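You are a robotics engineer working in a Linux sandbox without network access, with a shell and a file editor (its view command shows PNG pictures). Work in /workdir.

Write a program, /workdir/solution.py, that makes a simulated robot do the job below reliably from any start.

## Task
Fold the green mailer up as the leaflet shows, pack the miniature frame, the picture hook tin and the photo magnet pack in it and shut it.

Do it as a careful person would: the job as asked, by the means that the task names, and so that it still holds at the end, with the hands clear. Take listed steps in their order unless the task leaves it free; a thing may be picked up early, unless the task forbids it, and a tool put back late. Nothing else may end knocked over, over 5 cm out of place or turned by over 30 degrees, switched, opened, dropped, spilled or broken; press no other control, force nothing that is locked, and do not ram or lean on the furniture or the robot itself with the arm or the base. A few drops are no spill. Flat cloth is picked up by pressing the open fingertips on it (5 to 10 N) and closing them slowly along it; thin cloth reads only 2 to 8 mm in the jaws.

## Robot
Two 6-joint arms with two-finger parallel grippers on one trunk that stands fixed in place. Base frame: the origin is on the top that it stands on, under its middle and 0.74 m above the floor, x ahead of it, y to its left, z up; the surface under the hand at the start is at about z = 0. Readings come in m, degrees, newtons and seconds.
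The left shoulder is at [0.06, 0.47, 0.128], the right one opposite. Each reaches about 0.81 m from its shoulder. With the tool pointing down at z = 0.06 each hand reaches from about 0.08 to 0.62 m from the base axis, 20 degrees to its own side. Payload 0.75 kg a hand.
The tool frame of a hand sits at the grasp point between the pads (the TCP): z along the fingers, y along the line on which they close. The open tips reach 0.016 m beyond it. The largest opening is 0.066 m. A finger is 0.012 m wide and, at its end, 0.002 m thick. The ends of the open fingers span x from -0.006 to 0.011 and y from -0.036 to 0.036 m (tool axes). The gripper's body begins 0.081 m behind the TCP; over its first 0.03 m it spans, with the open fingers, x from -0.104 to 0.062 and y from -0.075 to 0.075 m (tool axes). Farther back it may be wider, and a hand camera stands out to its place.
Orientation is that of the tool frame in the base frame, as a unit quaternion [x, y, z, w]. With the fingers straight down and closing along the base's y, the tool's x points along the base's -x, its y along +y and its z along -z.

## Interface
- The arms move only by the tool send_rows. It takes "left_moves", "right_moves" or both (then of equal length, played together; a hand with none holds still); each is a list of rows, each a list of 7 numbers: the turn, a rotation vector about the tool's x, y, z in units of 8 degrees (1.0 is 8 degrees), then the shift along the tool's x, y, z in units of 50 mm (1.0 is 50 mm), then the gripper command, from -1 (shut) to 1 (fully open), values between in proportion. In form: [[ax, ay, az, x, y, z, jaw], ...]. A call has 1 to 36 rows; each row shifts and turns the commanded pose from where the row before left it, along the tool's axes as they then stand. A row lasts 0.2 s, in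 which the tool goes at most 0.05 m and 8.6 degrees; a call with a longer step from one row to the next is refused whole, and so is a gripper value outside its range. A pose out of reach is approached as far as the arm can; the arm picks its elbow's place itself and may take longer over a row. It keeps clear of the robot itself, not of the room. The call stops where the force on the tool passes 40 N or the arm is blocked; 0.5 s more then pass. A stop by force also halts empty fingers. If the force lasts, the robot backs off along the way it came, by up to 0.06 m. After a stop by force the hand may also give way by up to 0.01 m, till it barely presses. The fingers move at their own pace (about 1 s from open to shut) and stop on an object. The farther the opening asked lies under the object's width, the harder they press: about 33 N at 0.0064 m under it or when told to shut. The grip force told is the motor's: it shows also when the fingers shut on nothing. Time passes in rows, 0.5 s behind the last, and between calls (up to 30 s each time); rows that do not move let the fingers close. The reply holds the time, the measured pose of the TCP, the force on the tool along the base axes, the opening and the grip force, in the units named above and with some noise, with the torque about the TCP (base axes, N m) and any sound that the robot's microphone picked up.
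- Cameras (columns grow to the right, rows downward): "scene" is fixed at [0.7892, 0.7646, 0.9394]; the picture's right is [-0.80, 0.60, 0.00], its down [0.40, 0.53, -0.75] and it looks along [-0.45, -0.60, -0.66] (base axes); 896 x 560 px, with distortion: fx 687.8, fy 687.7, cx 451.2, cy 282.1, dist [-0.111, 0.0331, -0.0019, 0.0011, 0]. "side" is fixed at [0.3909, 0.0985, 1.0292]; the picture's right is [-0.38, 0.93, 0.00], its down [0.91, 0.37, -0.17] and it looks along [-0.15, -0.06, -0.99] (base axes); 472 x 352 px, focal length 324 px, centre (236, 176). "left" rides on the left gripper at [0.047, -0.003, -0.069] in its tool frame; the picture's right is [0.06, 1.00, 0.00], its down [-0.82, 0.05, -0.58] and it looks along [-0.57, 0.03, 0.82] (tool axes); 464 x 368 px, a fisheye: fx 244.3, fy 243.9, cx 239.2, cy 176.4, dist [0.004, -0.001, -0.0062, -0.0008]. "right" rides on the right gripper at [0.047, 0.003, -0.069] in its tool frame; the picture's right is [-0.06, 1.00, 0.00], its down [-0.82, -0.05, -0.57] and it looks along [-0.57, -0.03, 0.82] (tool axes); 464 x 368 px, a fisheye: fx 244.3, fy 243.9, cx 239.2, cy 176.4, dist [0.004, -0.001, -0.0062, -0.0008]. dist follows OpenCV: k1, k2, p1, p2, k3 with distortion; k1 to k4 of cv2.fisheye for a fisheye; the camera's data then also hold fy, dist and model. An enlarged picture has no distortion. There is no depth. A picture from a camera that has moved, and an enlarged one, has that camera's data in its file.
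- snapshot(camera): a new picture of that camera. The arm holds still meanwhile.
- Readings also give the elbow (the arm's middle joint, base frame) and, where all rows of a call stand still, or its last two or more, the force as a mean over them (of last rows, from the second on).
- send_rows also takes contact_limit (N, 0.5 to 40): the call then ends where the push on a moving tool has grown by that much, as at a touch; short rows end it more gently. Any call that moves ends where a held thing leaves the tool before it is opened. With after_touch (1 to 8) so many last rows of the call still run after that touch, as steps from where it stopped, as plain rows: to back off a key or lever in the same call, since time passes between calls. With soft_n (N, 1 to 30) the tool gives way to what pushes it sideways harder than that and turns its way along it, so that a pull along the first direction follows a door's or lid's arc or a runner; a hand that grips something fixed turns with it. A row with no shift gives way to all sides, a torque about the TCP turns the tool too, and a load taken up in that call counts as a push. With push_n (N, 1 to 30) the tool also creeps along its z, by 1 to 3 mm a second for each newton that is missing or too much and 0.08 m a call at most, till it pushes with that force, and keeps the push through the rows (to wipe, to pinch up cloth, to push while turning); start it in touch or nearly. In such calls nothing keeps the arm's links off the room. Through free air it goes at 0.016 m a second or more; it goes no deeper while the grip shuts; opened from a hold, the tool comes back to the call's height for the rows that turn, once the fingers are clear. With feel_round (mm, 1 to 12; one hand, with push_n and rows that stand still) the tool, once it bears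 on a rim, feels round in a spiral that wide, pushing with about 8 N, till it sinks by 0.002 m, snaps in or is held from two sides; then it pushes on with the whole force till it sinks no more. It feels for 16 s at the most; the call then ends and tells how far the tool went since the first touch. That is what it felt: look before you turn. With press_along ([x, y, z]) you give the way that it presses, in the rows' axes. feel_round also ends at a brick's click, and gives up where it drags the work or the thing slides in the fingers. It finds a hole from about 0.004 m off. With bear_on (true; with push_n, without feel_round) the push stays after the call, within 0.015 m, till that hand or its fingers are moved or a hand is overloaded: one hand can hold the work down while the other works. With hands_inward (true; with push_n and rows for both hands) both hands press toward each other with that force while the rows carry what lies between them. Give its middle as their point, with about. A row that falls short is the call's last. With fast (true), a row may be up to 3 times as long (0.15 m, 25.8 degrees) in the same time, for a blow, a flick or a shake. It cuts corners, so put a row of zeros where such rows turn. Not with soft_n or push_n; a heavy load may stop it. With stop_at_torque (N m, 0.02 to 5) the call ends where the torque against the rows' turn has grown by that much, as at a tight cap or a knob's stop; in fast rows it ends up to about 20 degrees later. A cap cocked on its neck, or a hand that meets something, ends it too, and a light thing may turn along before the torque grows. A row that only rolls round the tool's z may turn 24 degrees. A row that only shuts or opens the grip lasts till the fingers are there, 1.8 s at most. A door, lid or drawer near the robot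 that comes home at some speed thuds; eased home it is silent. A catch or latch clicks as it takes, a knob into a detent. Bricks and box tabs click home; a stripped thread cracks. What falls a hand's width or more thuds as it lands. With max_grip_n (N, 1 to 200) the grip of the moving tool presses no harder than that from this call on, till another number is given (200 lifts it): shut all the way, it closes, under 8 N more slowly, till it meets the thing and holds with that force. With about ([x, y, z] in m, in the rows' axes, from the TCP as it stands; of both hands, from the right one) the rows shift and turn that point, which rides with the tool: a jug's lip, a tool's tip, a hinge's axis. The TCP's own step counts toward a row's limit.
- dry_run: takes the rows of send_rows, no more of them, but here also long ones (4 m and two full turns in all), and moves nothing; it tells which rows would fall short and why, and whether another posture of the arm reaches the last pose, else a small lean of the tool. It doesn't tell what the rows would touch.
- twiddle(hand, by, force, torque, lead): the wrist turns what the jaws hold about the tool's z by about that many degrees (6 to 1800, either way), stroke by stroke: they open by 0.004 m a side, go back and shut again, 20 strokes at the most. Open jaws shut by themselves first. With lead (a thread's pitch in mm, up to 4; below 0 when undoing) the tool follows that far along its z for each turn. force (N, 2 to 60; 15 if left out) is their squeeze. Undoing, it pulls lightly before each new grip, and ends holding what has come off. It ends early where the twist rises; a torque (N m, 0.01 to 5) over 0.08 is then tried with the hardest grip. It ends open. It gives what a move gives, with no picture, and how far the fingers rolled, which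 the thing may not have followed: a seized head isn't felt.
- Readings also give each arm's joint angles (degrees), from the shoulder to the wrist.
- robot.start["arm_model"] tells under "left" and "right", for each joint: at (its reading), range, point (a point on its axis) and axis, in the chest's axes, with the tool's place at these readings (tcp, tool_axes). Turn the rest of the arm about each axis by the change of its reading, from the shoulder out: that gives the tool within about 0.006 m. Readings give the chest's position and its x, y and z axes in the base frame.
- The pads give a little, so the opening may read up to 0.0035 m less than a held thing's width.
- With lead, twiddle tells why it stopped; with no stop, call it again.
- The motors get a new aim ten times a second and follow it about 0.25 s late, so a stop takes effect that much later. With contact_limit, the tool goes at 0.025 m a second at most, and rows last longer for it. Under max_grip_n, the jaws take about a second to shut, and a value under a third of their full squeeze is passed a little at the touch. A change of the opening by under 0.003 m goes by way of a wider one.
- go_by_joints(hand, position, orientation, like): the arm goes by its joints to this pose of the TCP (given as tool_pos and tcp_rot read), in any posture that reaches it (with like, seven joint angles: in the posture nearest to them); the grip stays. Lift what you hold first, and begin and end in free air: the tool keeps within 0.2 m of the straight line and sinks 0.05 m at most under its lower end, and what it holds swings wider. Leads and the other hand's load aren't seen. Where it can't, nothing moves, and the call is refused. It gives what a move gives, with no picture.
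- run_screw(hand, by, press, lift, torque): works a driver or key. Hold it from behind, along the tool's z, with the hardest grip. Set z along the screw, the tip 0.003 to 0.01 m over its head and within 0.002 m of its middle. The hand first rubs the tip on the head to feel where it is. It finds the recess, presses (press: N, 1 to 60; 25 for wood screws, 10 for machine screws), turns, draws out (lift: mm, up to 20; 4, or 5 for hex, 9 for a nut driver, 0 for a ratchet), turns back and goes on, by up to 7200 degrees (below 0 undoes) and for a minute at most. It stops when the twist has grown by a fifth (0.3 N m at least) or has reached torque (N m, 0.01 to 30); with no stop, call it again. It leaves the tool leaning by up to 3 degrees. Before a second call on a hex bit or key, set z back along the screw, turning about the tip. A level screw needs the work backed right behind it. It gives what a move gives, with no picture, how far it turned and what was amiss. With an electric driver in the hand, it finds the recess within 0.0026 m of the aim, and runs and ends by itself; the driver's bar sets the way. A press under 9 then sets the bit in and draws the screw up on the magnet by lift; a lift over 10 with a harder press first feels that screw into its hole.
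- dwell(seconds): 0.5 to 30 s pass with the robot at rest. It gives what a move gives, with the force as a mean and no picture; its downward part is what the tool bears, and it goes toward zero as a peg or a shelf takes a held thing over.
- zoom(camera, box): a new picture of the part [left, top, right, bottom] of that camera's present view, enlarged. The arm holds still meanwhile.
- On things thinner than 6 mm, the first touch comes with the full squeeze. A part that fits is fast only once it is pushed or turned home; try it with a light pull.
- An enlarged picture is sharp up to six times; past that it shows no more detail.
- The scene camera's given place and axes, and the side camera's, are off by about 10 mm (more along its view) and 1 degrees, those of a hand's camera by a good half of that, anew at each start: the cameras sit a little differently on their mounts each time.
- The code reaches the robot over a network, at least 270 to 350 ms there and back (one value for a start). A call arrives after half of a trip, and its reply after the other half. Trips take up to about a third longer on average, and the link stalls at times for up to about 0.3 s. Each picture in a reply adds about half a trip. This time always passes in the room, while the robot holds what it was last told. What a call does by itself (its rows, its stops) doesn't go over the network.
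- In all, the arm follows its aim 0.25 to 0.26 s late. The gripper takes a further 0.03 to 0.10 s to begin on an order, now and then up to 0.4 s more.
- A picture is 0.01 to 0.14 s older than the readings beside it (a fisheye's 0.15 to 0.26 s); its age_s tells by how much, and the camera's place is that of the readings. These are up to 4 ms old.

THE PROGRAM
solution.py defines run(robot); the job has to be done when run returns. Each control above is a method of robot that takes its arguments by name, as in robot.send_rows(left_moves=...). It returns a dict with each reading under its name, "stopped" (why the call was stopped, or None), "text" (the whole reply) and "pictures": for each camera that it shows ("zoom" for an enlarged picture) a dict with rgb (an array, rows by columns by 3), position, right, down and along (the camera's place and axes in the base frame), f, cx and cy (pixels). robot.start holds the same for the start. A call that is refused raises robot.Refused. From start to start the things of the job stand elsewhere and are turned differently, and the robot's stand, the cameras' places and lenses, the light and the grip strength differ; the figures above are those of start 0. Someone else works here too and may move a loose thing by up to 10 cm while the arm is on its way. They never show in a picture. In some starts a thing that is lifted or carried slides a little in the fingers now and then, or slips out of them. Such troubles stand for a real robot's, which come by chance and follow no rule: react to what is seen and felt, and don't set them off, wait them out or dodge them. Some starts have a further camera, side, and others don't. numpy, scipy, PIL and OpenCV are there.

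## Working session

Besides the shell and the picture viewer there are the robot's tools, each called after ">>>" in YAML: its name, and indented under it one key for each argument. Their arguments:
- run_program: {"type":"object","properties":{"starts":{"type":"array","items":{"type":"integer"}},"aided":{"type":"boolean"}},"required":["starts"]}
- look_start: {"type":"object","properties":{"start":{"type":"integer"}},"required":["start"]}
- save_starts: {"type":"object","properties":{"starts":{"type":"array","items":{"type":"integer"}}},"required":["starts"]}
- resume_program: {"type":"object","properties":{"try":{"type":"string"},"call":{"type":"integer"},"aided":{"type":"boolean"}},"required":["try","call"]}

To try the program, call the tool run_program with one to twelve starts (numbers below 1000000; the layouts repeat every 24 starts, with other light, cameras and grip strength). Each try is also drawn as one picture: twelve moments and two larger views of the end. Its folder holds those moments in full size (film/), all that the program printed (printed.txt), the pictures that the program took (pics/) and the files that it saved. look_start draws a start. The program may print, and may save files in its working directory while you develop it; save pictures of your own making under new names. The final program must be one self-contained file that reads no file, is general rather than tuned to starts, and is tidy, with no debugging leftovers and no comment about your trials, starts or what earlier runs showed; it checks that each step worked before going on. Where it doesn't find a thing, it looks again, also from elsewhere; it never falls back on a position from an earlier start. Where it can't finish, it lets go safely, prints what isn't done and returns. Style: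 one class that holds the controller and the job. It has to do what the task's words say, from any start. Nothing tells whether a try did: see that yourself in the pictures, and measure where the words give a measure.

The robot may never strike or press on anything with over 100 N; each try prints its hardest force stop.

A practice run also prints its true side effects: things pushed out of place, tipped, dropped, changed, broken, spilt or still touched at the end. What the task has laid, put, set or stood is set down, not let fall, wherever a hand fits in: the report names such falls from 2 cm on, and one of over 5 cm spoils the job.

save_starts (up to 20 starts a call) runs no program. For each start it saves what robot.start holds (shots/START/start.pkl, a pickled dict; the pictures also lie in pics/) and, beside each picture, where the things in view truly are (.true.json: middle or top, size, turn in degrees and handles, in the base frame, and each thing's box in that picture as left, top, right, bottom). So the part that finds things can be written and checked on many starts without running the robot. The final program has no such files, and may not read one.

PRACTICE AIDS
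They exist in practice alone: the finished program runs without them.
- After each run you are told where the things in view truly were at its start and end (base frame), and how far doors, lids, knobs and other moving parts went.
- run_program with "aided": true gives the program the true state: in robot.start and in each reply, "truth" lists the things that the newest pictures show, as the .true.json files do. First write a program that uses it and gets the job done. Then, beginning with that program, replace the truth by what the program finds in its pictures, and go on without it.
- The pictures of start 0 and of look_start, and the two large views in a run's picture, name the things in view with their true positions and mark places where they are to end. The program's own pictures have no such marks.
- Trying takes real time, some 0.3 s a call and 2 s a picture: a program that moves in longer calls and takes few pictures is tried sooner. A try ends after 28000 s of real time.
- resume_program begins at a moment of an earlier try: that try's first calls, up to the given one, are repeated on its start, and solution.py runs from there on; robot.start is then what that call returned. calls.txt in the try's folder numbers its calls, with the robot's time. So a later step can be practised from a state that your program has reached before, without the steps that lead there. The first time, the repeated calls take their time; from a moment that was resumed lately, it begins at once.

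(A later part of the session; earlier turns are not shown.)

```bash
cd /workdir && wc -l dev/src/*.py && cat dev/src/a_head.py dev/src/b_see.py
```

```text
  336 dev/src/a_head.py
  381 dev/src/b_see.py
  234 dev/src/c_move.py
  876 dev/src/d_job.py
    4 dev/src/e_run.py
 1831 total
"""Folds the green mailer up, packs three things in it and shuts it.

Lengths are in mm, angles in degrees, forces in N. The mailer's own frame lies under the middle of its base, with
X toward the front wall, Y toward the left arm and Z up. A jointed model of the card is fitted to the pictures:
it gives the mailer's place and the angle of each crease, and the flat blank serves to calibrate arms and cameras.
"""
from collections import namedtuple
from contextlib import suppress
from functools import partial

import cv2
import numpy as np
from scipy.spatial.transform import Rotation

Pose = namedtuple('Pose', 'tip axes jaw force', defaults=(0, np.zeros(3)))
Camera = namedtuple('Camera', 'place axes twists')
Fit = namedtuple('Fit', 'state hits misses stray')

HANDS = ('left', 'right')
SIDE = {'left': 1, 'right': -1}
HAND_AT = {1: 'left', -1: 'right'}
OTHER = {'left': 'right', 'right': 'left'}
SUFFIX = {1: '+', -1: '-'}
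UP = np.array([0., 0., 1.])

UPPER_ARM, FOREARM, HAND_LENGTH, TIP = 305.9, 300., 215., 15.
JOINT_LOW = np.array([-175, -104, 14, -175, -105, -175])
JOINT_HIGH = np.array([175, 70, 178, 175, 126, 175])
JOINT_STIFFNESS = np.array([43, 265, 227, 10, 37, 10.4]) * 1000     # N mm per radian
OPEN = 66
LID = 108.7
TWO_LAYERS = 3.4    # shut jaws read less than this on one layer of card, and more on two

# Length, width and colour of the things to pack, in their order.
THINGS = {'miniature frame': (72, 54, 'white'), 'picture hook tin': (52, 52, 'red'),
          'photo magnet pack': (74, 50, 'blue')}
THING_HEIGHT = 16
THING_TOP = 21

# Fingertip x, y, z and tool tilt, azimuth and roll from which the left hand looks at the blank to calibrate.
TOUR = ((310, 60, 190, 5, 0, 0), (260, 70, 110, 60, 150, -90), (260, 120, 80, 30, 180, 180), (230, -10, 70, 30, 120, 30),
        (320, 30, 70, 15, 30, 90), (330, 140, 90, 60, 30, -30), (300, 30, 80, 60, 30, -120), (350, 40, 90, 60, 60, -150),
        (250, 30, 70, 45, 150, -60))
# Places and azimuths from which the left hand looks for a thing that the scene camera does not show.
LOOKOUTS = ((260, 330, 230, -35), (140, 240, 230, -70), (330, 430, 230, -10))

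# How the numbers in calls, replies and pictures change in a mirror between the two arms.
MIRROR_SIGNS = {'moves': (-1, 1, -1, 1, -1, 1, 1), 'right': (-1, 1, -1),
                **dict.fromkeys(('tcp_rot', 'orientation'), (-1, 1, -1, 1)),
                **dict.fromkeys(('tool_pos', 'force', 'position', 'down', 'along'), (1, -1, 1))}


def mirror(data):
    """A call's arguments, a reply or a picture, as a mirror between the two arms shows them."""
    image = {}
    for key, value in data.items():
        hand, _, name = key.partition('_')
        key, name = (f'{OTHER[hand]}_{name}', name) if hand in OTHER and name else (key, key)
        if isinstance(value, dict):
            key, value = OTHER.get(key, key), mirror(value)
        elif isinstance(value, str):
            value = OTHER.get(value, value)
        elif name in MIRROR_SIGNS:
            value = np.multiply(value, MIRROR_SIGNS[name]).tolist()
        image[key] = value
    if 'rgb' in data:
        image.update(rgb=cv2.flip(data['rgb'], 1), cx=data['rgb'].shape[1] - data['cx'])
    if data.get('model') == 'radial':
        image['dist'] = np.multiply(data['dist'], (1, 1, 1, -1, 1))
    return image


def unit(vector):
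    vector = np.asarray(vector, float)
    return vector / (np.linalg.norm(vector, axis=-1, keepdims=True) + 1e-9)


def sin(angle):
    return np.sin(np.radians(angle))


def cos(angle):
    return np.cos(np.radians(angle))


def bearing(vector):
    return np.degrees(np.arctan2(vector[1], vector[0]))


def wrap(angle, period=360):
    return (angle + period / 2) % period - period / 2


def rx(angle):
    return np.array([[1, 0, 0], [0, cos(angle), -sin(angle)], [0, sin(angle), cos(angle)]])


def ry(angle):
    return np.array([[cos(angle), 0, sin(angle)], [0, 1, 0], [-sin(angle), 0, cos(angle)]])


def rz(angle):
    return np.array([[cos(angle), -sin(angle), 0], [sin(angle), cos(angle), 0], [0, 0, 1]])


def rotation(vector):
    return Rotation.from_rotvec(vector, degrees=True).as_matrix()


def turn_between(start, end):
    return Rotation.from_matrix(start.T @ end).as_rotvec(degrees=True)


def tool(tilt, toward, roll=0):
    """Tool axes with the wrist leaning toward an azimuth; at roll 0 the jaws close in the plane of the lean."""
    return rz(toward) @ ry(tilt) @ np.array([[0, 1, 0], [1, 0, 0], [0, 0, -1.]]) @ rz(roll)


def arc(outward, radius, angle):
    """The point of a flap at a radius from its hinge, when it is lifted by an angle."""
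    return radius * (cos(angle) * np.asarray(outward, float) + sin(angle) * UP)


def sweep(make, table, step=10):
    """Poses made from the rows of a table, filled in so that its first column changes by a step at most."""
    table = np.array(table, float)
    poses = [make(*table[0])]
    for start, end in zip(table, table[1:]):
        count = max(1, int(np.ceil(abs(end[0] - start[0]) / step)))
        poses += [make(*row) for row in np.linspace(start, end, count + 1)[1:]]
    return poses


def block(*ranges):
    return np.array(np.meshgrid(*ranges), float).reshape(3, -1).T


# The rail, the motor and the bracket of a hand, from its fingertips.
HAND_BODY = (block((-30, 30), (-78, 78), (-114, -65)), block((-35, 35), (-35, 35), (-215, -110)),
             block((-120, -30), (-27, 27), (-158, -110)))
OPEN_FINGERS = block((-15, 15), (-42, 42), (-65, 0))


def forward(hand, joints):
    """Fingertip point, tool axes, and a point and the axis of each joint."""
    side = SIDE[hand]
    shoulder = np.array([60, 470 * side, 128.])
    swung = rz(-side * joints[0])
    elbow = shoulder + UPPER_ARM * swung @ ry(joints[1] + 11.3)[:, 2]
    forearm = swung @ ry(joints[1] + joints[2])
    wrist = elbow + FOREARM * forearm[:, 2]
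    rolled = forearm @ rz(-side * joints[3])
    axes = rolled @ ry(joints[4]) @ rz(-side * joints[5])
    points = np.array([shoulder, shoulder, elbow, wrist, wrist, wrist])
    lines = np.array([-side * UP, swung[:, 1], swung[:, 1], -side * forearm[:, 2], rolled[:, 1], -side * axes[:, 2]])
    return wrist + HAND_LENGTH * axes[:, 2], axes, points, lines


def flip_wrist(joints):
    return wrap(joints * [1, 1, 1, 1, -1, 1] + [0, 0, 0, 180, 0, 180])


def inverse(hand, tip, axes, near=None):
    """Joint angles for a fingertip pose, on the wrist branch nearest to some given ones."""
    side = SIDE[hand]
    wrist = tip - HAND_LENGTH * axes[:, 2] - [60, 470 * side, 128]
    out, span = np.hypot(*wrist[:2]), np.linalg.norm(wrist)
    bend = np.degrees(np.arccos(min(1, (UPPER_ARM ** 2 + span ** 2 - FOREARM ** 2) / (2 * UPPER_ARM * span))))
    upper = bearing([wrist[2], out]) - bend
    fore = bearing([wrist[2] - UPPER_ARM * cos(upper), out - UPPER_ARM * sin(upper)])
    rest = (rz(bearing(wrist)) @ ry(fore)).T @ axes
    joints = np.array([-side * bearing(wrist), upper - 11.3, fore - upper + 11.3, -side * bearing(rest[:, 2]),
                       np.degrees(np.arccos(np.clip(rest[2, 2], -1, 1))), -side * bearing([-rest[2, 0], rest[2, 1]])])
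    if near is None:
        return joints
    return min((near + wrap(choice - near) for choice in (joints, flip_wrist(joints))),
               key=lambda choice: abs(choice - near).sum())


def lag(joints, way):
    """How far the soft joints rest from their aim, by weight and by friction against the way they last moved."""
    load = 6.3 * sin(joints[1] + 11.3) + 3.8 * sin(joints[1] + joints[2])
    friction = np.array([0.12, 0.247 + 0.079 * load, 0.47, 0.29, 0.22, 0.22])
    return np.array([0.07, 0.153 * load - 0.265, 0.08, -0.88, 0.11, 0.34]) - way * friction


def draw_blank():
    """Each panel of the flat blank: its parent, a point of its crease, the way it extends, and its outline."""
    def both(half):
        return half + [(x, -y) for x, y in half[::-1]]

    panels = {
        'base': (None, (0, 0), (1, 0), both([(-56.5, 93.2), (56.5, 93.2)])),
        'front': ('base', (56.5, 0), (1, 0), both([(56.5, 91.6), (127.5, 91.6), (127.5, 11), (121, 9), (116.5, 1)])),
        'back': ('base', (-56.5, 0), (-1, 0), both([(-56.5, 91.6), (-127.3, 91.6)])),
        'lid': ('back', (-127.3, 0), (-1, 0), both([(-127.3, 83), (-236, 83)])),
        'tuck': ('lid', (-236, 0), (-1, 0),
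                 both([(-236, 78), (-280, 78), (-287.5, 76.5), (-294, 72), (-298.5, 65.5), (-300, 58)]))}
    ear = [(59, 90), (59, 140), (63, 143.8), (109, 143.8), (123, 119), (125, 90)]
    wing = [(-229, 82), (-206.3, 145.5), (-175, 145.5), (-155.6, 129), (-143, 116), (-136, 105.5), (-130.5, 92),
            (-129.5, 82)]
    inner = [(54, 171.2), (51, 242.5), (41, 242.5), (40, 245.5), (19, 245.5), (18, 242.5)]
    for side, sign in SUFFIX.items():
        for name, parent, crease, outline in (
                ('front ear', 'front', 90, ear),
                ('back ear', 'back', 90, [(-x, y) for x, y in ear]),
                ('wing', 'lid', 82, wing),
                ('outer', 'base', 93.2, [(-57.5, 93.2), (-57.5, 164.3), (57.5, 164.3), (57.5, 93.2)]),
                ('top', 'outer' + sign, 164.3, [(-56, 164.3), (-54, 171.2), (54, 171.2), (56, 164.3)]),
                ('inner', 'top' + sign, 171.2, inner + [(-x, y) for x, y in inner[::-1]])):
            panels[name + sign] = (parent, (0, side * crease), (0, side), [(x, side * y) for x, y in outline])
    return panels


BLANK = draw_blank()
PANELS = list(BLANK)
OUTLINES = [np.array(BLANK[name][3], float) for name in PANELS]
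PARENTS = [PANELS.index(BLANK[name][0] or 'base') for name in PANELS]
CREASE_POINTS = np.array([(*BLANK[name][1], 1.5) for name in PANELS])
CREASE_AXES = np.cross([(*BLANK[name][2], 0) for name in PANELS], UP)
SLOTS = [np.array([(-12, -2.5), (12, -2.5), (12, 2.5), (-12, 2.5)]) + (x, y)
         for x in (-29.5, 29.5) for y in (-87.7, 87.7)]

# The estimated state: the mailer's x, y and yaw, its creases, then the errors of each arm and camera.
CREASE = {name: 2 + index for index, name in enumerate(PANELS) if index}
CREASES = slice(3, 19)
ERRORS = {'left': slice(19, 31), 'right': slice(31, 43), 'scene': slice(43, 49)}
ERROR_SPREAD = np.array(([2.] * 6 + [6.] * 3 + [0.5] * 3) * 2 + [12.] * 3 + [1.] * 3)
STATE_SIZE = 49


def paint_blank():
    """The panels' numbers on a half-millimetre grid round the blank, with -1 where there is no card."""
    grid = np.zeros((1280, 1280), np.uint8)
    for number, outline in [*enumerate(OUTLINES, 1), *((0, slot) for slot in SLOTS)]:
        cv2.fillPoly(grid, [np.int32((outline + 319.75) * 32)], number, shift=4)
    return grid.astype(int) - 1


PANEL_GRID = paint_blank()


def panel_at(points):
    cells = np.clip((points[..., :2] + 320) * 2, 0, 1279).astype(int)
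    return PANEL_GRID[cells[..., 1], cells[..., 0]]


def sample_edges():
    """Points along all edges of the panels, with their panels and the ways out of the card."""
    rows = []
    for panel, outline, turn in [*((i, o, 1) for i, o in enumerate(OUTLINES)), *((0, slot, -1) for slot in SLOTS)]:
        turn *= np.sign(cv2.contourArea(np.float32(outline), True))
        for start, end in zip(outline, np.roll(outline, -1, 0)):
            length, along = np.linalg.norm(end - start), unit(end - start)
            count = int((length + 0.5) / 5)
            rows += [(panel, *(start + along * length * (i + 0.5) / count), 1.5, turn * along[1], -turn * along[0], 0)
                     for i in range(count)]
    rows = np.array(rows)
    return rows[:, 0].astype(int), rows[:, 1:4], rows[:, 4:]


def carried_by():
    """For each panel, which creases move it."""
    moved = np.eye(len(PANELS))
    for panel in range(1, len(PANELS)):
        moved[panel] += moved[PARENTS[panel]]
    return moved[:, 1:]


EDGE_PANELS, EDGE_POINTS, EDGE_OUTWARD = sample_edges()
EDGE_IS_CUT = panel_at(EDGE_POINTS + EDGE_OUTWARD) < 0
CARRIED_BY = carried_by()


def fold(state):
    """Axes and origins that take each panel from the flat blank to its place."""
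    turns = rotation(CREASE_AXES * np.r_[0, state[CREASES]][:, None])
    axes, origins = [rz(state[2])], [np.array([*state[:2], 0])]
    for parent, point, turn in zip(PARENTS[1:], CREASE_POINTS[1:], turns[1:]):
        origins.append(origins[parent] + axes[parent] @ (point - turn @ point))
        axes.append(axes[parent] @ turn)
    return np.array(axes), np.array(origins)


def folded(angles):
    """The same in the mailer's own frame, for given angles of creases, by the panels' names."""
    state = np.zeros(STATE_SIZE)
    state[[CREASE[name] for name in angles]] = list(angles.values())
    return dict(zip(PANELS, zip(*fold(state))))


def apply(axes, vectors):
    return np.einsum('nij,nj->ni', axes, vectors)


def turning(points, axes):
    """Twists (velocity of the origin, spin) for one degree about each of some lines."""
    return np.radians(np.c_[np.cross(points, axes), axes])


def shifting(axes):
    return np.c_[axes, np.zeros_like(axes)]


def card_distance(panels, eye, points):
    """How far the sight from an eye toward each point goes till it meets card."""
    axes, origins = panels
    start = np.einsum('pji,pj->pi', axes, eye - origins)[:, None]
    sight = unit(points - eye) @ axes
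    distance = (1.5 - start[..., 2]) / (sight[..., 2] + 1e-9)
    met = panel_at(start + sight * distance[..., None]) == np.arange(len(PANELS))[:, None]
    return np.where(met & (distance > 0), distance, np.inf).min(0)


def ramp(value, low, high):
    return np.clip((value - low) / (high - low), 0, 1)


def colours(rgb):
    """How much each pixel looks like each of the colours that matter; the robot is none of them."""
    red, green, blue = cv2.split(cv2.GaussianBlur(np.float32(rgb), (0, 0), 0.7))
    warmth, greenness = (red - blue) / (red + blue + 40), (green - red) / (green + red + 20)
    return {'card': ramp(greenness, 0.05, 0.13) * ramp(green - blue, -6, 2),
            'wood': np.maximum(ramp(warmth, 0.04, 0.09), ramp(red, 140, 170)) * ramp(-greenness, -0.04, -0.01),
            'red': ramp(-greenness, 0.1, 0.2) * ramp((red - 2 * green + blue) / (red + green + 20), 0.06, 0.15),
            'blue': ramp(-warmth, 0.1, 0.2) * ramp(blue - green, 0, 10),
            'white': ramp(-warmth, -0.25, 0) * ramp(red, 50, 90) * ramp(-greenness, -0.1, -0.04),
            'tint': green - red,
            'light': np.log(red + green + 20)}


def sample(image, pixels):
    """An image's values at an array of pixel positions, zero outside it."""
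    return cv2.remap(image, np.float32(np.clip(pixels - 0.5, -9, 9999)), None, cv2.INTER_LINEAR)


class MailerPacker:
    """The controller of the two arms, the sight, and the job."""

    def __init__(self, robot):
        self.robot = robot
        self.state = np.zeros(STATE_SIZE)
        self.locked = []
        self.table_edge = None
        self.holder = None
        self.overfold = 152
< truncated lines 354-476 >
...oss = ((self.project(view, camera, points + outward)[0] - pixels) * normals).sum(1)[:, None]
        inside, outside = points - 2 * outward, points + outward * np.maximum(3, 3 / (abs(across) + 0.01))
        hidden = card_distance(panels, camera.place, inside) < np.linalg.norm(inside - camera.place, axis=1) - 4
        clear = np.isinf(card_distance(panels, camera.place, outside))
        cut_shows = EDGE_IS_CUT[keep] & (3 * scale * (sight * EDGE_OUTWARD)[keep].sum(1) > 1.5)
        spaced = keep % np.ceil(0.6 / (np.linalg.norm(along, axis=1) + 0.01)) == 0
        edges = {'panels': EDGE_PANELS[keep], 'flat': flat[keep], 'pixels': pixels, 'scale': scale, 'clear': clear,
                 'normals': normals * np.sign(across)}
        return {key: value[spaced & ~hidden & (clear | cut_shows)] for key, value in edges.items()}

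    def match_edges(self, view, camera, state, reach):
        """Pair each visible edge point with the nearest place across it where green gives way to wood or cut card."""
        edges = self.visible_edges(view, camera, state)
        if not len(edges['flat']):
            return None
        limit = np.clip(reach * edges['scale'], 3, 45)[:, None]
        steps = np.arange(-int(limit.max()) - 4, int(limit.max()) + 5)
        lines = edges['pixels'][:, None] + steps[:, None] * edges['normals'][:, None]
        card, wood, tint = (sample(view[name], lines) for name in ('card', 'wood', 'tint'))
        ends = card[:, :-6] * card[:, 1:-5] * np.max([wood[:, 4:-2], wood[:, 5:-1], wood[:, 6:]], axis=0) > 0.4
        nearness = ends * (limit + 1 - abs(steps[3:-3]))
        halfway = steps[1:] - 0.5
        drop = np.maximum(-np.diff(tint), 0) ** 2 * (abs(halfway - steps[3:-3][nearness.argmax(1), None]) < 3.5)
        offsets = (drop * halfway).sum(1) / (drop.sum(1) + 1e-6)
        found = nearness.max(1) > 0
        middle, gap = len(steps) // 2, 4
        wrong = (wood[:, middle - gap] > 0.5) | (edges['clear'] & (card[:, middle:middle + gap + 1].min(1) > 0.5))
        edges['pixels'] = edges['pixels'] + offsets[:, None] * edges['normals']
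        close = found & (abs(offsets) < 1 + edges['scale'])
        return {key: value[found] for key, value in edges.items()} | {'hits': close.sum(), 'misses': wrong.sum()}

    def linearise(self, view, camera, state, match, reach):
        """Weighted misfits of a view's matched edges, and how they change with the mailer and with the camera."""
        axes, origins = fold(state)
        points = apply(axes[match['panels']], match['flat']) + origins[match['panels']]
        pixels, depths = self.project(view, camera, points)
        normals = match['normals']
        misfits = ((pixels - match['pixels']) * normals).sum(1)
        slopes = np.c_[view['focal'] * normals, -((pixels - view['centre']) * normals).sum(1)] / depths[:, None]
        slopes = slopes @ camera.axes.T
        wrenches = np.c_[slopes, np.cross(points, slopes)]
        whole = np.vstack([shifting(np.eye(3)[:2]), turning(origins[:1], UP[None])])
        creases = turning(apply(axes, CREASE_POINTS) + origins, apply(axes, CREASE_AXES))[1:]
        change = np.c_[wrenches @ whole.T, wrenches @ creases.T * CARRIED_BY[match['panels']],
                       -wrenches @ camera.twists.T]
        noise = np.hypot(0.5, 0.4 * match['scale'])
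        weights = 0.5 / noise / np.hypot(1, misfits / np.maximum(1.2 * noise, 0.3 * reach * match['scale']))
        return misfits * weights, change * weights[:, None]

    def fit(self, views, start, prior, spread, reaches=(16, 10, 6, 3, 2), fixed=0):
        """Fit the state, followed by six numbers of slack for each view, to the views' edges.

        The first `fixed` views keep the matches that they have.
        """
        state = start.copy()
        slack_spreads = [[0.8] * 3 + [0.25] * 3 if view['name'] in HANDS else [0.2] * 3 + [0.01] * 3 for view in views]
        stiffness = (np.concatenate([spread, *slack_spreads]) + 1e-4) ** -2
        prior = np.r_[prior[:STATE_SIZE], np.zeros(6 * len(views))]
        for reach in reaches:
            for rematch in (True, False):
                normal, pull = np.diag(stiffness), stiffness * (prior - state)
                for index, view in enumerate(views):
                    slack = STATE_SIZE + 6 * index + np.arange(6)
                    camera = self.camera(view, state, state[slack])
                    if rematch and index >= fixed:
                        view['match'] = self.match_edges(view, camera, state, reach)
                    if view['match']:
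                        misfits, change = self.linearise(view, camera, state, view['match'], reach)
                        columns = np.r_[:CREASES.stop, ERRORS[view['name']], slack]
                        normal[np.ix_(columns, columns)] += change.T @ change
                        pull[columns] -= change.T @ misfits
                state += np.linalg.solve(normal, pull)
        matches = [view['match'] for view in views[fixed:] if view['match']]
        return Fit(state, sum(match['hits'] for match in matches), sum(match['misses'] for match in matches),
                   sum(self.stray(view, state) for view in views[fixed:]))

    def stray(self, view, state):
        """How many spots of a view are green where the model has no card, or wood where it has."""
        camera = self.camera(view, state)
        card, wood = (view[colour][5::10, 5::10].ravel() > 0.7 for colour in ('card', 'wood'))
        pixels = np.dstack(np.meshgrid(*(np.arange(5, size, 10) + 0.5 for size in view['size']))).reshape(-1, 2)
        sights = np.c_[(pixels - view['centre']) / view['focal'], np.ones(len(pixels))] @ camera.axes.T
        covered = np.isfinite(card_distance(fold(state), camera.place, camera.place + sights))
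        return (card & ~covered).sum() + (wood & covered).sum()

    def search(self, view, state, distance, turns):
        """The x, y and yaw, within a distance and some turns of the state's, where the card best covers the green."""
        camera, cell, half = self.camera(view, state), 4, 340
        evidence = self.overhead(view, camera, view['card'] - view['wood'], state, half + distance, cell)
        steps = np.arange(-distance, distance + 1, cell)
        far = np.hypot(*np.meshgrid(steps, steps))
        best = (-np.inf, None)
        for turn in turns:
            trial = state.copy()
            trial[2] += turn
            shadow = np.zeros((2 * half // cell + 1,) * 2, np.float32)
            for outline, axes, origin in zip(OUTLINES, *fold(trial)):
                sights = np.c_[outline, np.full(len(outline), 1.5)] @ axes.T + origin - camera.place
                points = camera.place[:2] + sights[:, :2] * camera.place[2] / -sights[:, 2:] - state[:2]
                cv2.fillPoly(shadow, [np.int32((points + half) / cell * 16)], 1, shift=4)
            scores = cv2.matchTemplate(evidence, shadow, cv2.TM_CCORR) - 0.3 * far - 0.3 * abs(turn)
            _, score, _, (column, row) = cv2.minMaxLoc(scores)
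            if score > best[0]:
                best = (score, trial[:3] + [steps[column], steps[row], 0])
        return best[1]

    @staticmethod
    def merit(fit):
        return fit.hits - fit.misses - fit.stray

    @staticmethod
    def sound(fit):
        return fit.hits >= 30 and fit.misses < 0.25 * fit.hits

    def track(self, views, guesses):
        """The best fit of the mailer to some views, tried from each of the guessed angles of its creases."""
        spread = np.zeros(STATE_SIZE)
        spread[:3] = 15, 15, 5
        spread[CREASES] = 3 * (abs(self.state[CREASES]) > 0.01)
        spread[self.locked] = 0
        start = np.r_[self.state, np.zeros(6 * len(views))]

        def improve(best, changes, margin=2):
            state = (start if best is None else best.state).copy()
            state[list(changes)] = list(changes.values())
            free = spread.copy()
            free[[index for index in changes if index >= CREASES.start]] = 12
            fit = self.fit(views, state, state, free)
            return fit if best is None or self.merit(fit) > self.merit(best) + margin else best

        def column(rank):
            return {CREASE[name]: angles[min(rank, len(angles) - 1)] for name, angles in guesses.items()}

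        spread[list(column(0))] = 12
        best = improve(None, column(0))
        if views[0]['name'] == 'scene' and best.misses > 0.1 * best.hits:
            best = improve(best, dict(enumerate(self.search(views[0], best.state, 140, np.arange(-30, 31, 5)))))
        for rank in range(1, max(map(len, guesses.values()), default=0)):
            best = improve(best, column(rank))
        for name, angles in guesses.items():
            for angle in angles if len(guesses) > 1 else ():
                if abs(angle - best.state[CREASE[name]]) > 10:
                    best = improve(best, {CREASE[name]: angle})
        for index in CREASE.values():
            for change in (-15, 15, -40, 40):
                if best.misses > 0.2 * best.hits and index not in self.locked:
                    best = improve(best, {index: best.state[index] + change}, 12)
        return best

    def look(self, guesses=None):
        """Find the mailer's place and creases anew; `guesses` lists likely angles of the creases that have moved."""
        spread_out = self.angle('back') < 45
        views = [self.scene_view(self.to_base((-70, 0, 0) if spread_out else (0, 0, 60)), 330)]
        for hand in HANDS:
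            view = {'name': hand, 'joints': self.read_joints(hand), 'focal': 240, 'centre': np.array([320, 220]),
                    'size': np.array([640, 440])}
            in_sight = self.visible_edges(view, self.camera(view, self.state), self.state)['flat']
            if len(in_sight) > 25 and not (self.holder and self.holder[0] == hand):
                views.append(self.hand_view(hand))
        best = self.track(views, guesses or {})
        if best.hits < 30 or best.misses > 0.5 * best.hits:
            raise RuntimeError('the mailer was lost from sight')
        self.state[:CREASES.stop] = best.state[:CREASES.stop]

    def angle(self, crease):
        return self.state[CREASE[crease]]

    def expect(self, angles, for_good=False):
        creases = [CREASE[name] for name in angles]
        self.state[creases] = list(angles.values())
        self.locked += creases * for_good

    def clearance(self, pose):
        """How near the open hand comes to the mailer in a pose."""
        axes, origins = fold(self.state)
        points = (apply(axes[EDGE_PANELS], EDGE_POINTS) + origins[EDGE_PANELS] - pose.tip) @ pose.axes
        return min(np.linalg.norm(points - np.clip(points, part.min(0), part.max(0)), axis=1).min()
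                   for part in (*HAND_BODY, OPEN_FINGERS))

    # Calibration, the table and the things

    def calibrate(self, views, state, fixed, reaches=(30, 20, 12, 7, 4, 2)):
        """Fit the flat blank's place and the errors of the arms and cameras to all views of it."""
        spread = np.r_[50, 50, 10, np.zeros(len(CREASE)), ERROR_SPREAD]
        prior = np.r_[state[:3], np.zeros(STATE_SIZE - 3)]
        return self.fit(views, state, prior, spread, reaches, fixed)

    def add_view(self, views, state, view):
        """Take one more view of the flat blank into the calibration, if it fits; returns the new state."""
        start = np.r_[state, np.zeros(6)]
        best = self.calibrate(views + [view], start, len(views))
        if best.misses > 0.05 * best.hits or not self.sound(best):
            match = view['match']
            seen = self.search(view, start, 120, np.arange(-12, 13, 3))
            place, turn = self.camera(view, start).place, start[2] - seen[2]
            start[-6:] = *(rz(turn) @ (place - [*seen[:2], 0]) + [*start[:2], 0] - place), 0, 0, turn
            other = self.calibrate(views + [view], start, len(views))
            best, view['match'] = (other, view['match']) if self.merit(other) > self.merit(best) else (best, match)
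        if not self.sound(best):
            return state
        views.append(view)
        return best.state

    def find_table_edge(self, views):
        """The x of the table's front edge: the step from light to dark that lies in the same place in all views."""
        steps, total = np.arange(-400, 401, 2), 0
        for view in views:
            camera = self.camera(view, self.state)
            light, wood = (self.overhead(view, camera, view[name], (400, 0), 400, 2) for name in ('light', 'wood'))
            usable = (wood[:, :-4] > 0.9) & (light[:, 4:] > 3.5)
            drop = np.clip(light[:, :-4] - light[:, 4:], -0.25, 0.25) * usable
            total = total + drop.sum(0)
        places = 400 + steps[2:-2]
        return float(places[np.argmax(total * (abs(places - 400) < 130))])

    def find_thing(self, view, name, middle, distance, cell, top=THING_TOP):
        """The place and yaw of a thing near a point, or None: its rim has to stand out on all four sides."""
        length, width, colour = THINGS[name]
        camera, half = self.camera(view, self.state), 60
        foreign = sum(view[other] for other in ('red', 'blue') if other != colour)
        own, foreign = (self.overhead(view, camera, image, middle, half + distance, cell, top)
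                        for image in (view[colour], foreign))
        corners = np.array([(1, 1), (1, -1), (-1, -1), (-1, 1)])
        if length == width:
            corners = np.c_[cos(np.arange(0, 360, 15)), sin(np.arange(0, 360, 15))]
        foot = (camera.place[:2] - middle[:2]) * THING_HEIGHT / camera.place[2]
        bearings = bearing(np.meshgrid(*[np.arange(-half, half + 1, cell)] * 2))
        on_table = middle[0] + np.arange(-distance, distance + 1, cell) < self.table_edge + 10

        def shape(yaw, grown, with_sides=True):
            face = corners * [length / 2 + grown, width / 2 + grown] @ rz(yaw)[:2, :2].T
            hull = cv2.convexHull(np.int32((np.vstack([face, face + foot * with_sides]) + half) / cell * 16))
            return cv2.fillConvexPoly(np.zeros(bearings.shape, np.float32), hull, 1, shift=4)

        def mean(image, part):
            return cv2.matchTemplate(image, part / part.sum(), cv2.TM_CCORR)

        best = (0.42, None)
        for yaw in np.arange(0, 180, 2 * cell) if length > width else [0]:
            body = shape(yaw, -cell / 2)
            rim, around = body - shape(yaw, -6, False), shape(yaw, 8) - body
            sides = [abs(wrap(bearings - yaw - way)) < 45 for way in (0, 90, 180, 270)]
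            contrasts = [mean(own, rim * side) - mean(own, around * side) for side in sides]
            scores = np.minimum(2.5 * np.min(contrasts, axis=0), np.mean(contrasts, axis=0)) - 2 * mean(foreign, body)
            _, score, _, spot = cv2.minMaxLoc(scores * on_table)
            if score > best[0]:
                best = (score, np.r_[middle[:2] + np.array(spot) * cell - distance, yaw])
        self.score = best[0]  #DEV
        return best[1]
```

```bash
cd /workdir && cat dev/src/c_move.py dev/src/e_run.py
```

```text
    # The mailer's frame

    def to_base(self, point, box=None):
        box = self.state if box is None else box
        return rz(box[2]) @ point + [box[0], box[1], 0]

    def to_mailer(self, point):
        return rz(-self.state[2]) @ (point - [self.state[0], self.state[1], 0])

    def pose(self, point, axes, jaw=0, finger=0, force=(0, 0, 0), box=None):
        """A pose given in the mailer's frame; with `finger` 1 or -1, that fingertip is the one at the point."""
        turn = rz((self.state if box is None else box)[2])
        axes = turn @ axes
        return Pose(self.to_base(point, box) - axes[:, 1] * finger * jaw / 2, axes, jaw, turn @ force)

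    def shifted(self, hand, shift, jaw=None):
        """The hand's present goal, shifted in the mailer's frame and without force."""
        goal = self.goal[hand]
        return Pose(goal.tip + rz(self.state[2]) @ shift, goal.axes, goal.jaw if jaw is None else jaw)

    # The arms

    def call(self, control, **arguments):
        try:
            reply = getattr(self.robot, control)(**(mirror(arguments) if self.mirrored else arguments))
        except self.robot.Refused as refusal:
            raise RuntimeError(f'a move was refused ({refusal})') from refusal
        if self.mirrored:
            reply = mirror(reply)
        if 'time' in reply:
            self.reading = reply
        return reply

    def read(self, hand):
        axes = Rotation.from_quat(self.reading[hand + '_tcp_rot']).as_matrix()
        return 1000 * np.array(self.reading[hand + '_tool_pos']) + TIP * axes[:, 2], axes

    def read_joints(self, hand):
        return inverse(hand, *self.read(hand), near=np.delete(self.reading[hand + '_joint angles'], 2))

    def offsets(self, hand):
        return self.state[ERRORS[hand]][:6]

    def joints(self, hand):
        return self.read_joints(hand) + self.offsets(hand)

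    def here(self, hand):
        """Where the hand truly is."""
        return Pose(*forward(hand, self.joints(hand))[:2], self.goal[hand].jaw)

    def trailing(self, hand):
        return np.linalg.norm(self.here(hand).tip - self.goal[hand].tip)

    def opening(self, hand):
        return 1000 * self.reading[hand + '_gripper_width']

    def settle(self, hand):
        """Work out, from where a free hand has come to rest, the command that holds it there."""
        self.sent[hand] = forward(hand, self.read_joints(hand) - lag(self.joints(hand), self.way[hand]))[:2]

    def anchor(self, hand):
        """Take the hand's present place as its goal, as after a stop."""
        self.goal[hand], self.aimed[hand], self.way[hand] = self.here(hand), self.joints(hand), np.zeros(6)
        self.settle(hand)

    def check_reach(self, hand, path):
        joints = self.aimed[hand]
        for pose in path:
            joints = inverse(hand, pose.tip, pose.axes, joints)
            if (joints < JOINT_LOW).any() or (joints > JOINT_HIGH).any():
                raise RuntimeError(f'the {hand} arm cannot reach a pose')

    def can_follow(self, hand, path):
        """Ask the robot whether a hand gets through some poses without meeting the robot's own body."""
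        sent, rows = self.sent[hand], []
        for pose in path:
            command = forward(hand, inverse(hand, pose.tip, pose.axes) - self.offsets(hand))[:2]
            rows += self.rows_to({hand: command}, {hand: pose.jaw})[hand]
        self.sent[hand] = sent
        return 'short' not in self.call('dry_run', **{hand + '_moves': rows})['text']

    def command_for(self, hand, pose, steady):
        """The command that brings the soft arm to a pose and makes it exert the pose's force."""
        joints = inverse(hand, pose.tip, pose.axes, self.aimed[hand])
        if not steady:
            self.way[hand] = np.clip(self.way[hand] + (joints - self.aimed[hand]) / 0.08, -1, 1)
        self.aimed[hand] = joints
        _, _, points, lines = forward(hand, joints)
        wind_up = np.degrees((lines * np.cross(pose.tip - points, pose.force)).sum(1) / JOINT_STIFFNESS)
        return forward(hand, joints - self.offsets(hand) - lag(joints, self.way[hand]) + wind_up)[:2]

    def rows_to(self, commands, jaws):
        """The same number of rows for each hand, from the last commands to new ones."""
        steps = {}
        for hand, (tip, axes) in commands.items():
            old_tip, old_axes = self.sent[hand]
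            steps[hand] = (tip - old_tip - TIP * (axes - old_axes)[:, 2], turn_between(old_axes, axes))
        count = 1 + int(max(max(np.linalg.norm(shift) / 49.5, np.linalg.norm(turn) / 8.48)
                            for shift, turn in steps.values()))
        rows = {}
        for hand, (shift, turn) in steps.items():
            stages = [self.sent[hand][1] @ rotation(turn * i / count) for i in range(count)]
            rows[hand] = [np.r_[turn / 8 / count, axes.T @ shift / 50 / count, 2 * jaws[hand] / OPEN - 1].tolist()
                          for axes in stages]
            self.sent[hand] = commands[hand]
        return rows

    def move(self, paths, speed=180, spin=36, hold=0, steady=False):
        """Take hands through lists of poses, in step. A holding hand leans against the other hand's force.

        `steady` leaves the allowance for joint friction as it is, which keeps a fingertip on the table.
        """
        paths = {hand: path if isinstance(path, list) else [path] for hand, path in paths.items()}
        for hand, path in paths.items():
            self.check_reach(hand, path)
        if self.holder and self.holder[0] in paths:
            self.holder = None
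        holding = self.holder and self.holder[0]
        if holding:
            held = self.holder[1]
            paths[holding] = [held._replace(force=held.force - 0.6 * pose.force * [1, 1, 0])
                              for pose in paths[OTHER[holding]]]
        rows = {hand: [] for hand in paths}
        for index in range(max(map(len, paths.values()))):
            legs = {hand: (self.goal[hand], path[min(index, len(path) - 1)]) for hand, path in paths.items()}
            turns = {hand: turn_between(start.axes, end.axes) for hand, (start, end) in legs.items()}
            seconds = max(max(np.linalg.norm(end.tip - start.tip) / speed, np.linalg.norm(turns[hand]) / spin)
                          for hand, (start, end) in legs.items())
            for part in np.linspace(0, 1, max(1, int(np.ceil(seconds / 0.2 - 1e-6))) + 1)[1:]:
                commands = {}
                for hand, (start, end) in legs.items():
                    between = Pose(start.tip + part * (end.tip - start.tip), start.axes @ rotation(part * turns[hand]),
                                   end.jaw, start.force + part * (end.force - start.force))
                    commands[hand] = self.command_for(hand, between, steady or hand == holding)
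                for hand, more in self.rows_to(commands, {hand: end.jaw for hand, (_, end) in legs.items()}).items():
                    rows[hand] += more
            self.goal.update({hand: end for hand, (_, end) in legs.items()})
        return self.play({hand: some + [[0.] * 6 + some[-1][6:]] * hold for hand, some in rows.items()})

    def play(self, rows):
        """Send rows. Returns why they stopped, if they did, and all that the robot told."""
        told = ''
        for first in range(0, max(map(len, rows.values())), 36):
            try:
                reply = self.call('send_rows', **{hand + '_moves': rows[hand][first:first + 36] for hand in rows})
            except RuntimeError:
                for hand in rows:
                    self.anchor(hand)
                raise
            told += reply['text']
            if reply['stopped'] or 'out of reach' in reply['text']:
                for hand in HANDS:
                    self.anchor(hand)
                return reply['stopped'] or 'out of reach', told
        return '', told

    def insist(self, hand, path, **options):
        """A move that goes on where card slipping out of the jaws has stopped it."""
        heard = ''
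        for _ in range(3):
            stopped, told = self.move({hand: path}, **options)
            heard += told
            if 'held thing' not in stopped:
                break
            path = path[-1:]
        return heard

    def fly(self, paths, **options):
        """A move that ends in free air."""
        if not self.move(paths, **options)[0]:
            for hand in paths:
                self.settle(hand)

    def go(self, goals):
        """A long move in free air: the fingertips go straight while the wrists turn as their joints would."""
        paths = {}
        for hand, goal in goals.items():
            start, end = self.aimed[hand], inverse(hand, goal.tip, goal.axes)
            if start[4] < 0:
                end = flip_wrist(end)
            parts = np.linspace(0, 1, int(abs(end - start).max() / 25) + 2)[1:]
            tip = self.goal[hand].tip
            paths[hand] = [Pose(tip + part * (goal.tip - tip), forward(hand, start + part * (end - start))[1], goal.jaw)
                           for part in parts]
        self.fly(paths, speed=220, spin=42)

    def swing_wrist(self, hand, pose, flipped):
        """Go by the joints to a pose, with the wrist bent the usual or the other way."""
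        joints = inverse(hand, pose.tip, pose.axes)
        if flipped:
            joints = flip_wrist(joints)
        tip, axes = forward(hand, joints - self.offsets(hand))[:2]
        target = {'position': ((tip - TIP * axes[:, 2]) / 1000).tolist(), 'like': np.insert(joints, 2, 0).tolist(),
                  'orientation': Rotation.from_matrix(axes).as_quat().tolist()}
        for _ in range(3):
            with suppress(RuntimeError):
                self.call('go_by_joints', hand=hand, **target)
                self.anchor(hand)
                return
            self.fly({hand: self.shifted(hand, (0, 35 * SIDE[hand], 20))})
        raise RuntimeError(f'the {hand} wrist found no way round')

    def land(self, poses, force):
        """Lower fingertips till they press on what lies under them."""
        self.move({hand: pose._replace(force=-force * UP) for hand, pose in poses.items()}, speed=40, hold=1)
        for hand in poses:
            goal = self.goal[hand]
            self.goal[hand] = goal._replace(tip=np.r_[goal.tip[:2], self.here(hand).tip[2]])

    def hold_on(self, hand, force):
        """From now on the hand holds the mailer down where it is."""
        self.holder = (hand, self.goal[hand]._replace(force=-force * UP))

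    def press_down(self, hand, spot, axes, force=10, over=50):
        """Hold the mailer down with a fingertip."""
        self.fly({hand: self.pose((*spot, over), axes)})
        self.move({hand: self.pose((*spot, 14), axes)})
        self.land({hand: self.pose((*spot, 5), axes)}, 7)
        self.hold_on(hand, force)

    def rise(self, hand, height):
        first = self.shifted(hand, 25 * UP)
        self.fly({hand: [first, first._replace(tip=np.r_[first.tip[:2], height])]})

    def park(self, *hands):
        """Take hands out of the way and out of the scene camera's sight of the mailer."""
        poses = {hand: Pose(np.array([265, 450 * SIDE[hand], 220]), tool(0, 90), OPEN) for hand in hands}
        poses = {hand: pose for hand, pose in poses.items() if np.linalg.norm(pose.tip - self.goal[hand].tip) > 15}
        for hand, pose in poses.items():
            if self.aimed[hand][4] < 0:
                self.swing_wrist(hand, pose._replace(tip=pose.tip - (0, 60 * SIDE[hand], 0)), False)
        if poses:
            self.go(poses)



def run(robot):
    MailerPacker(robot).work()
```

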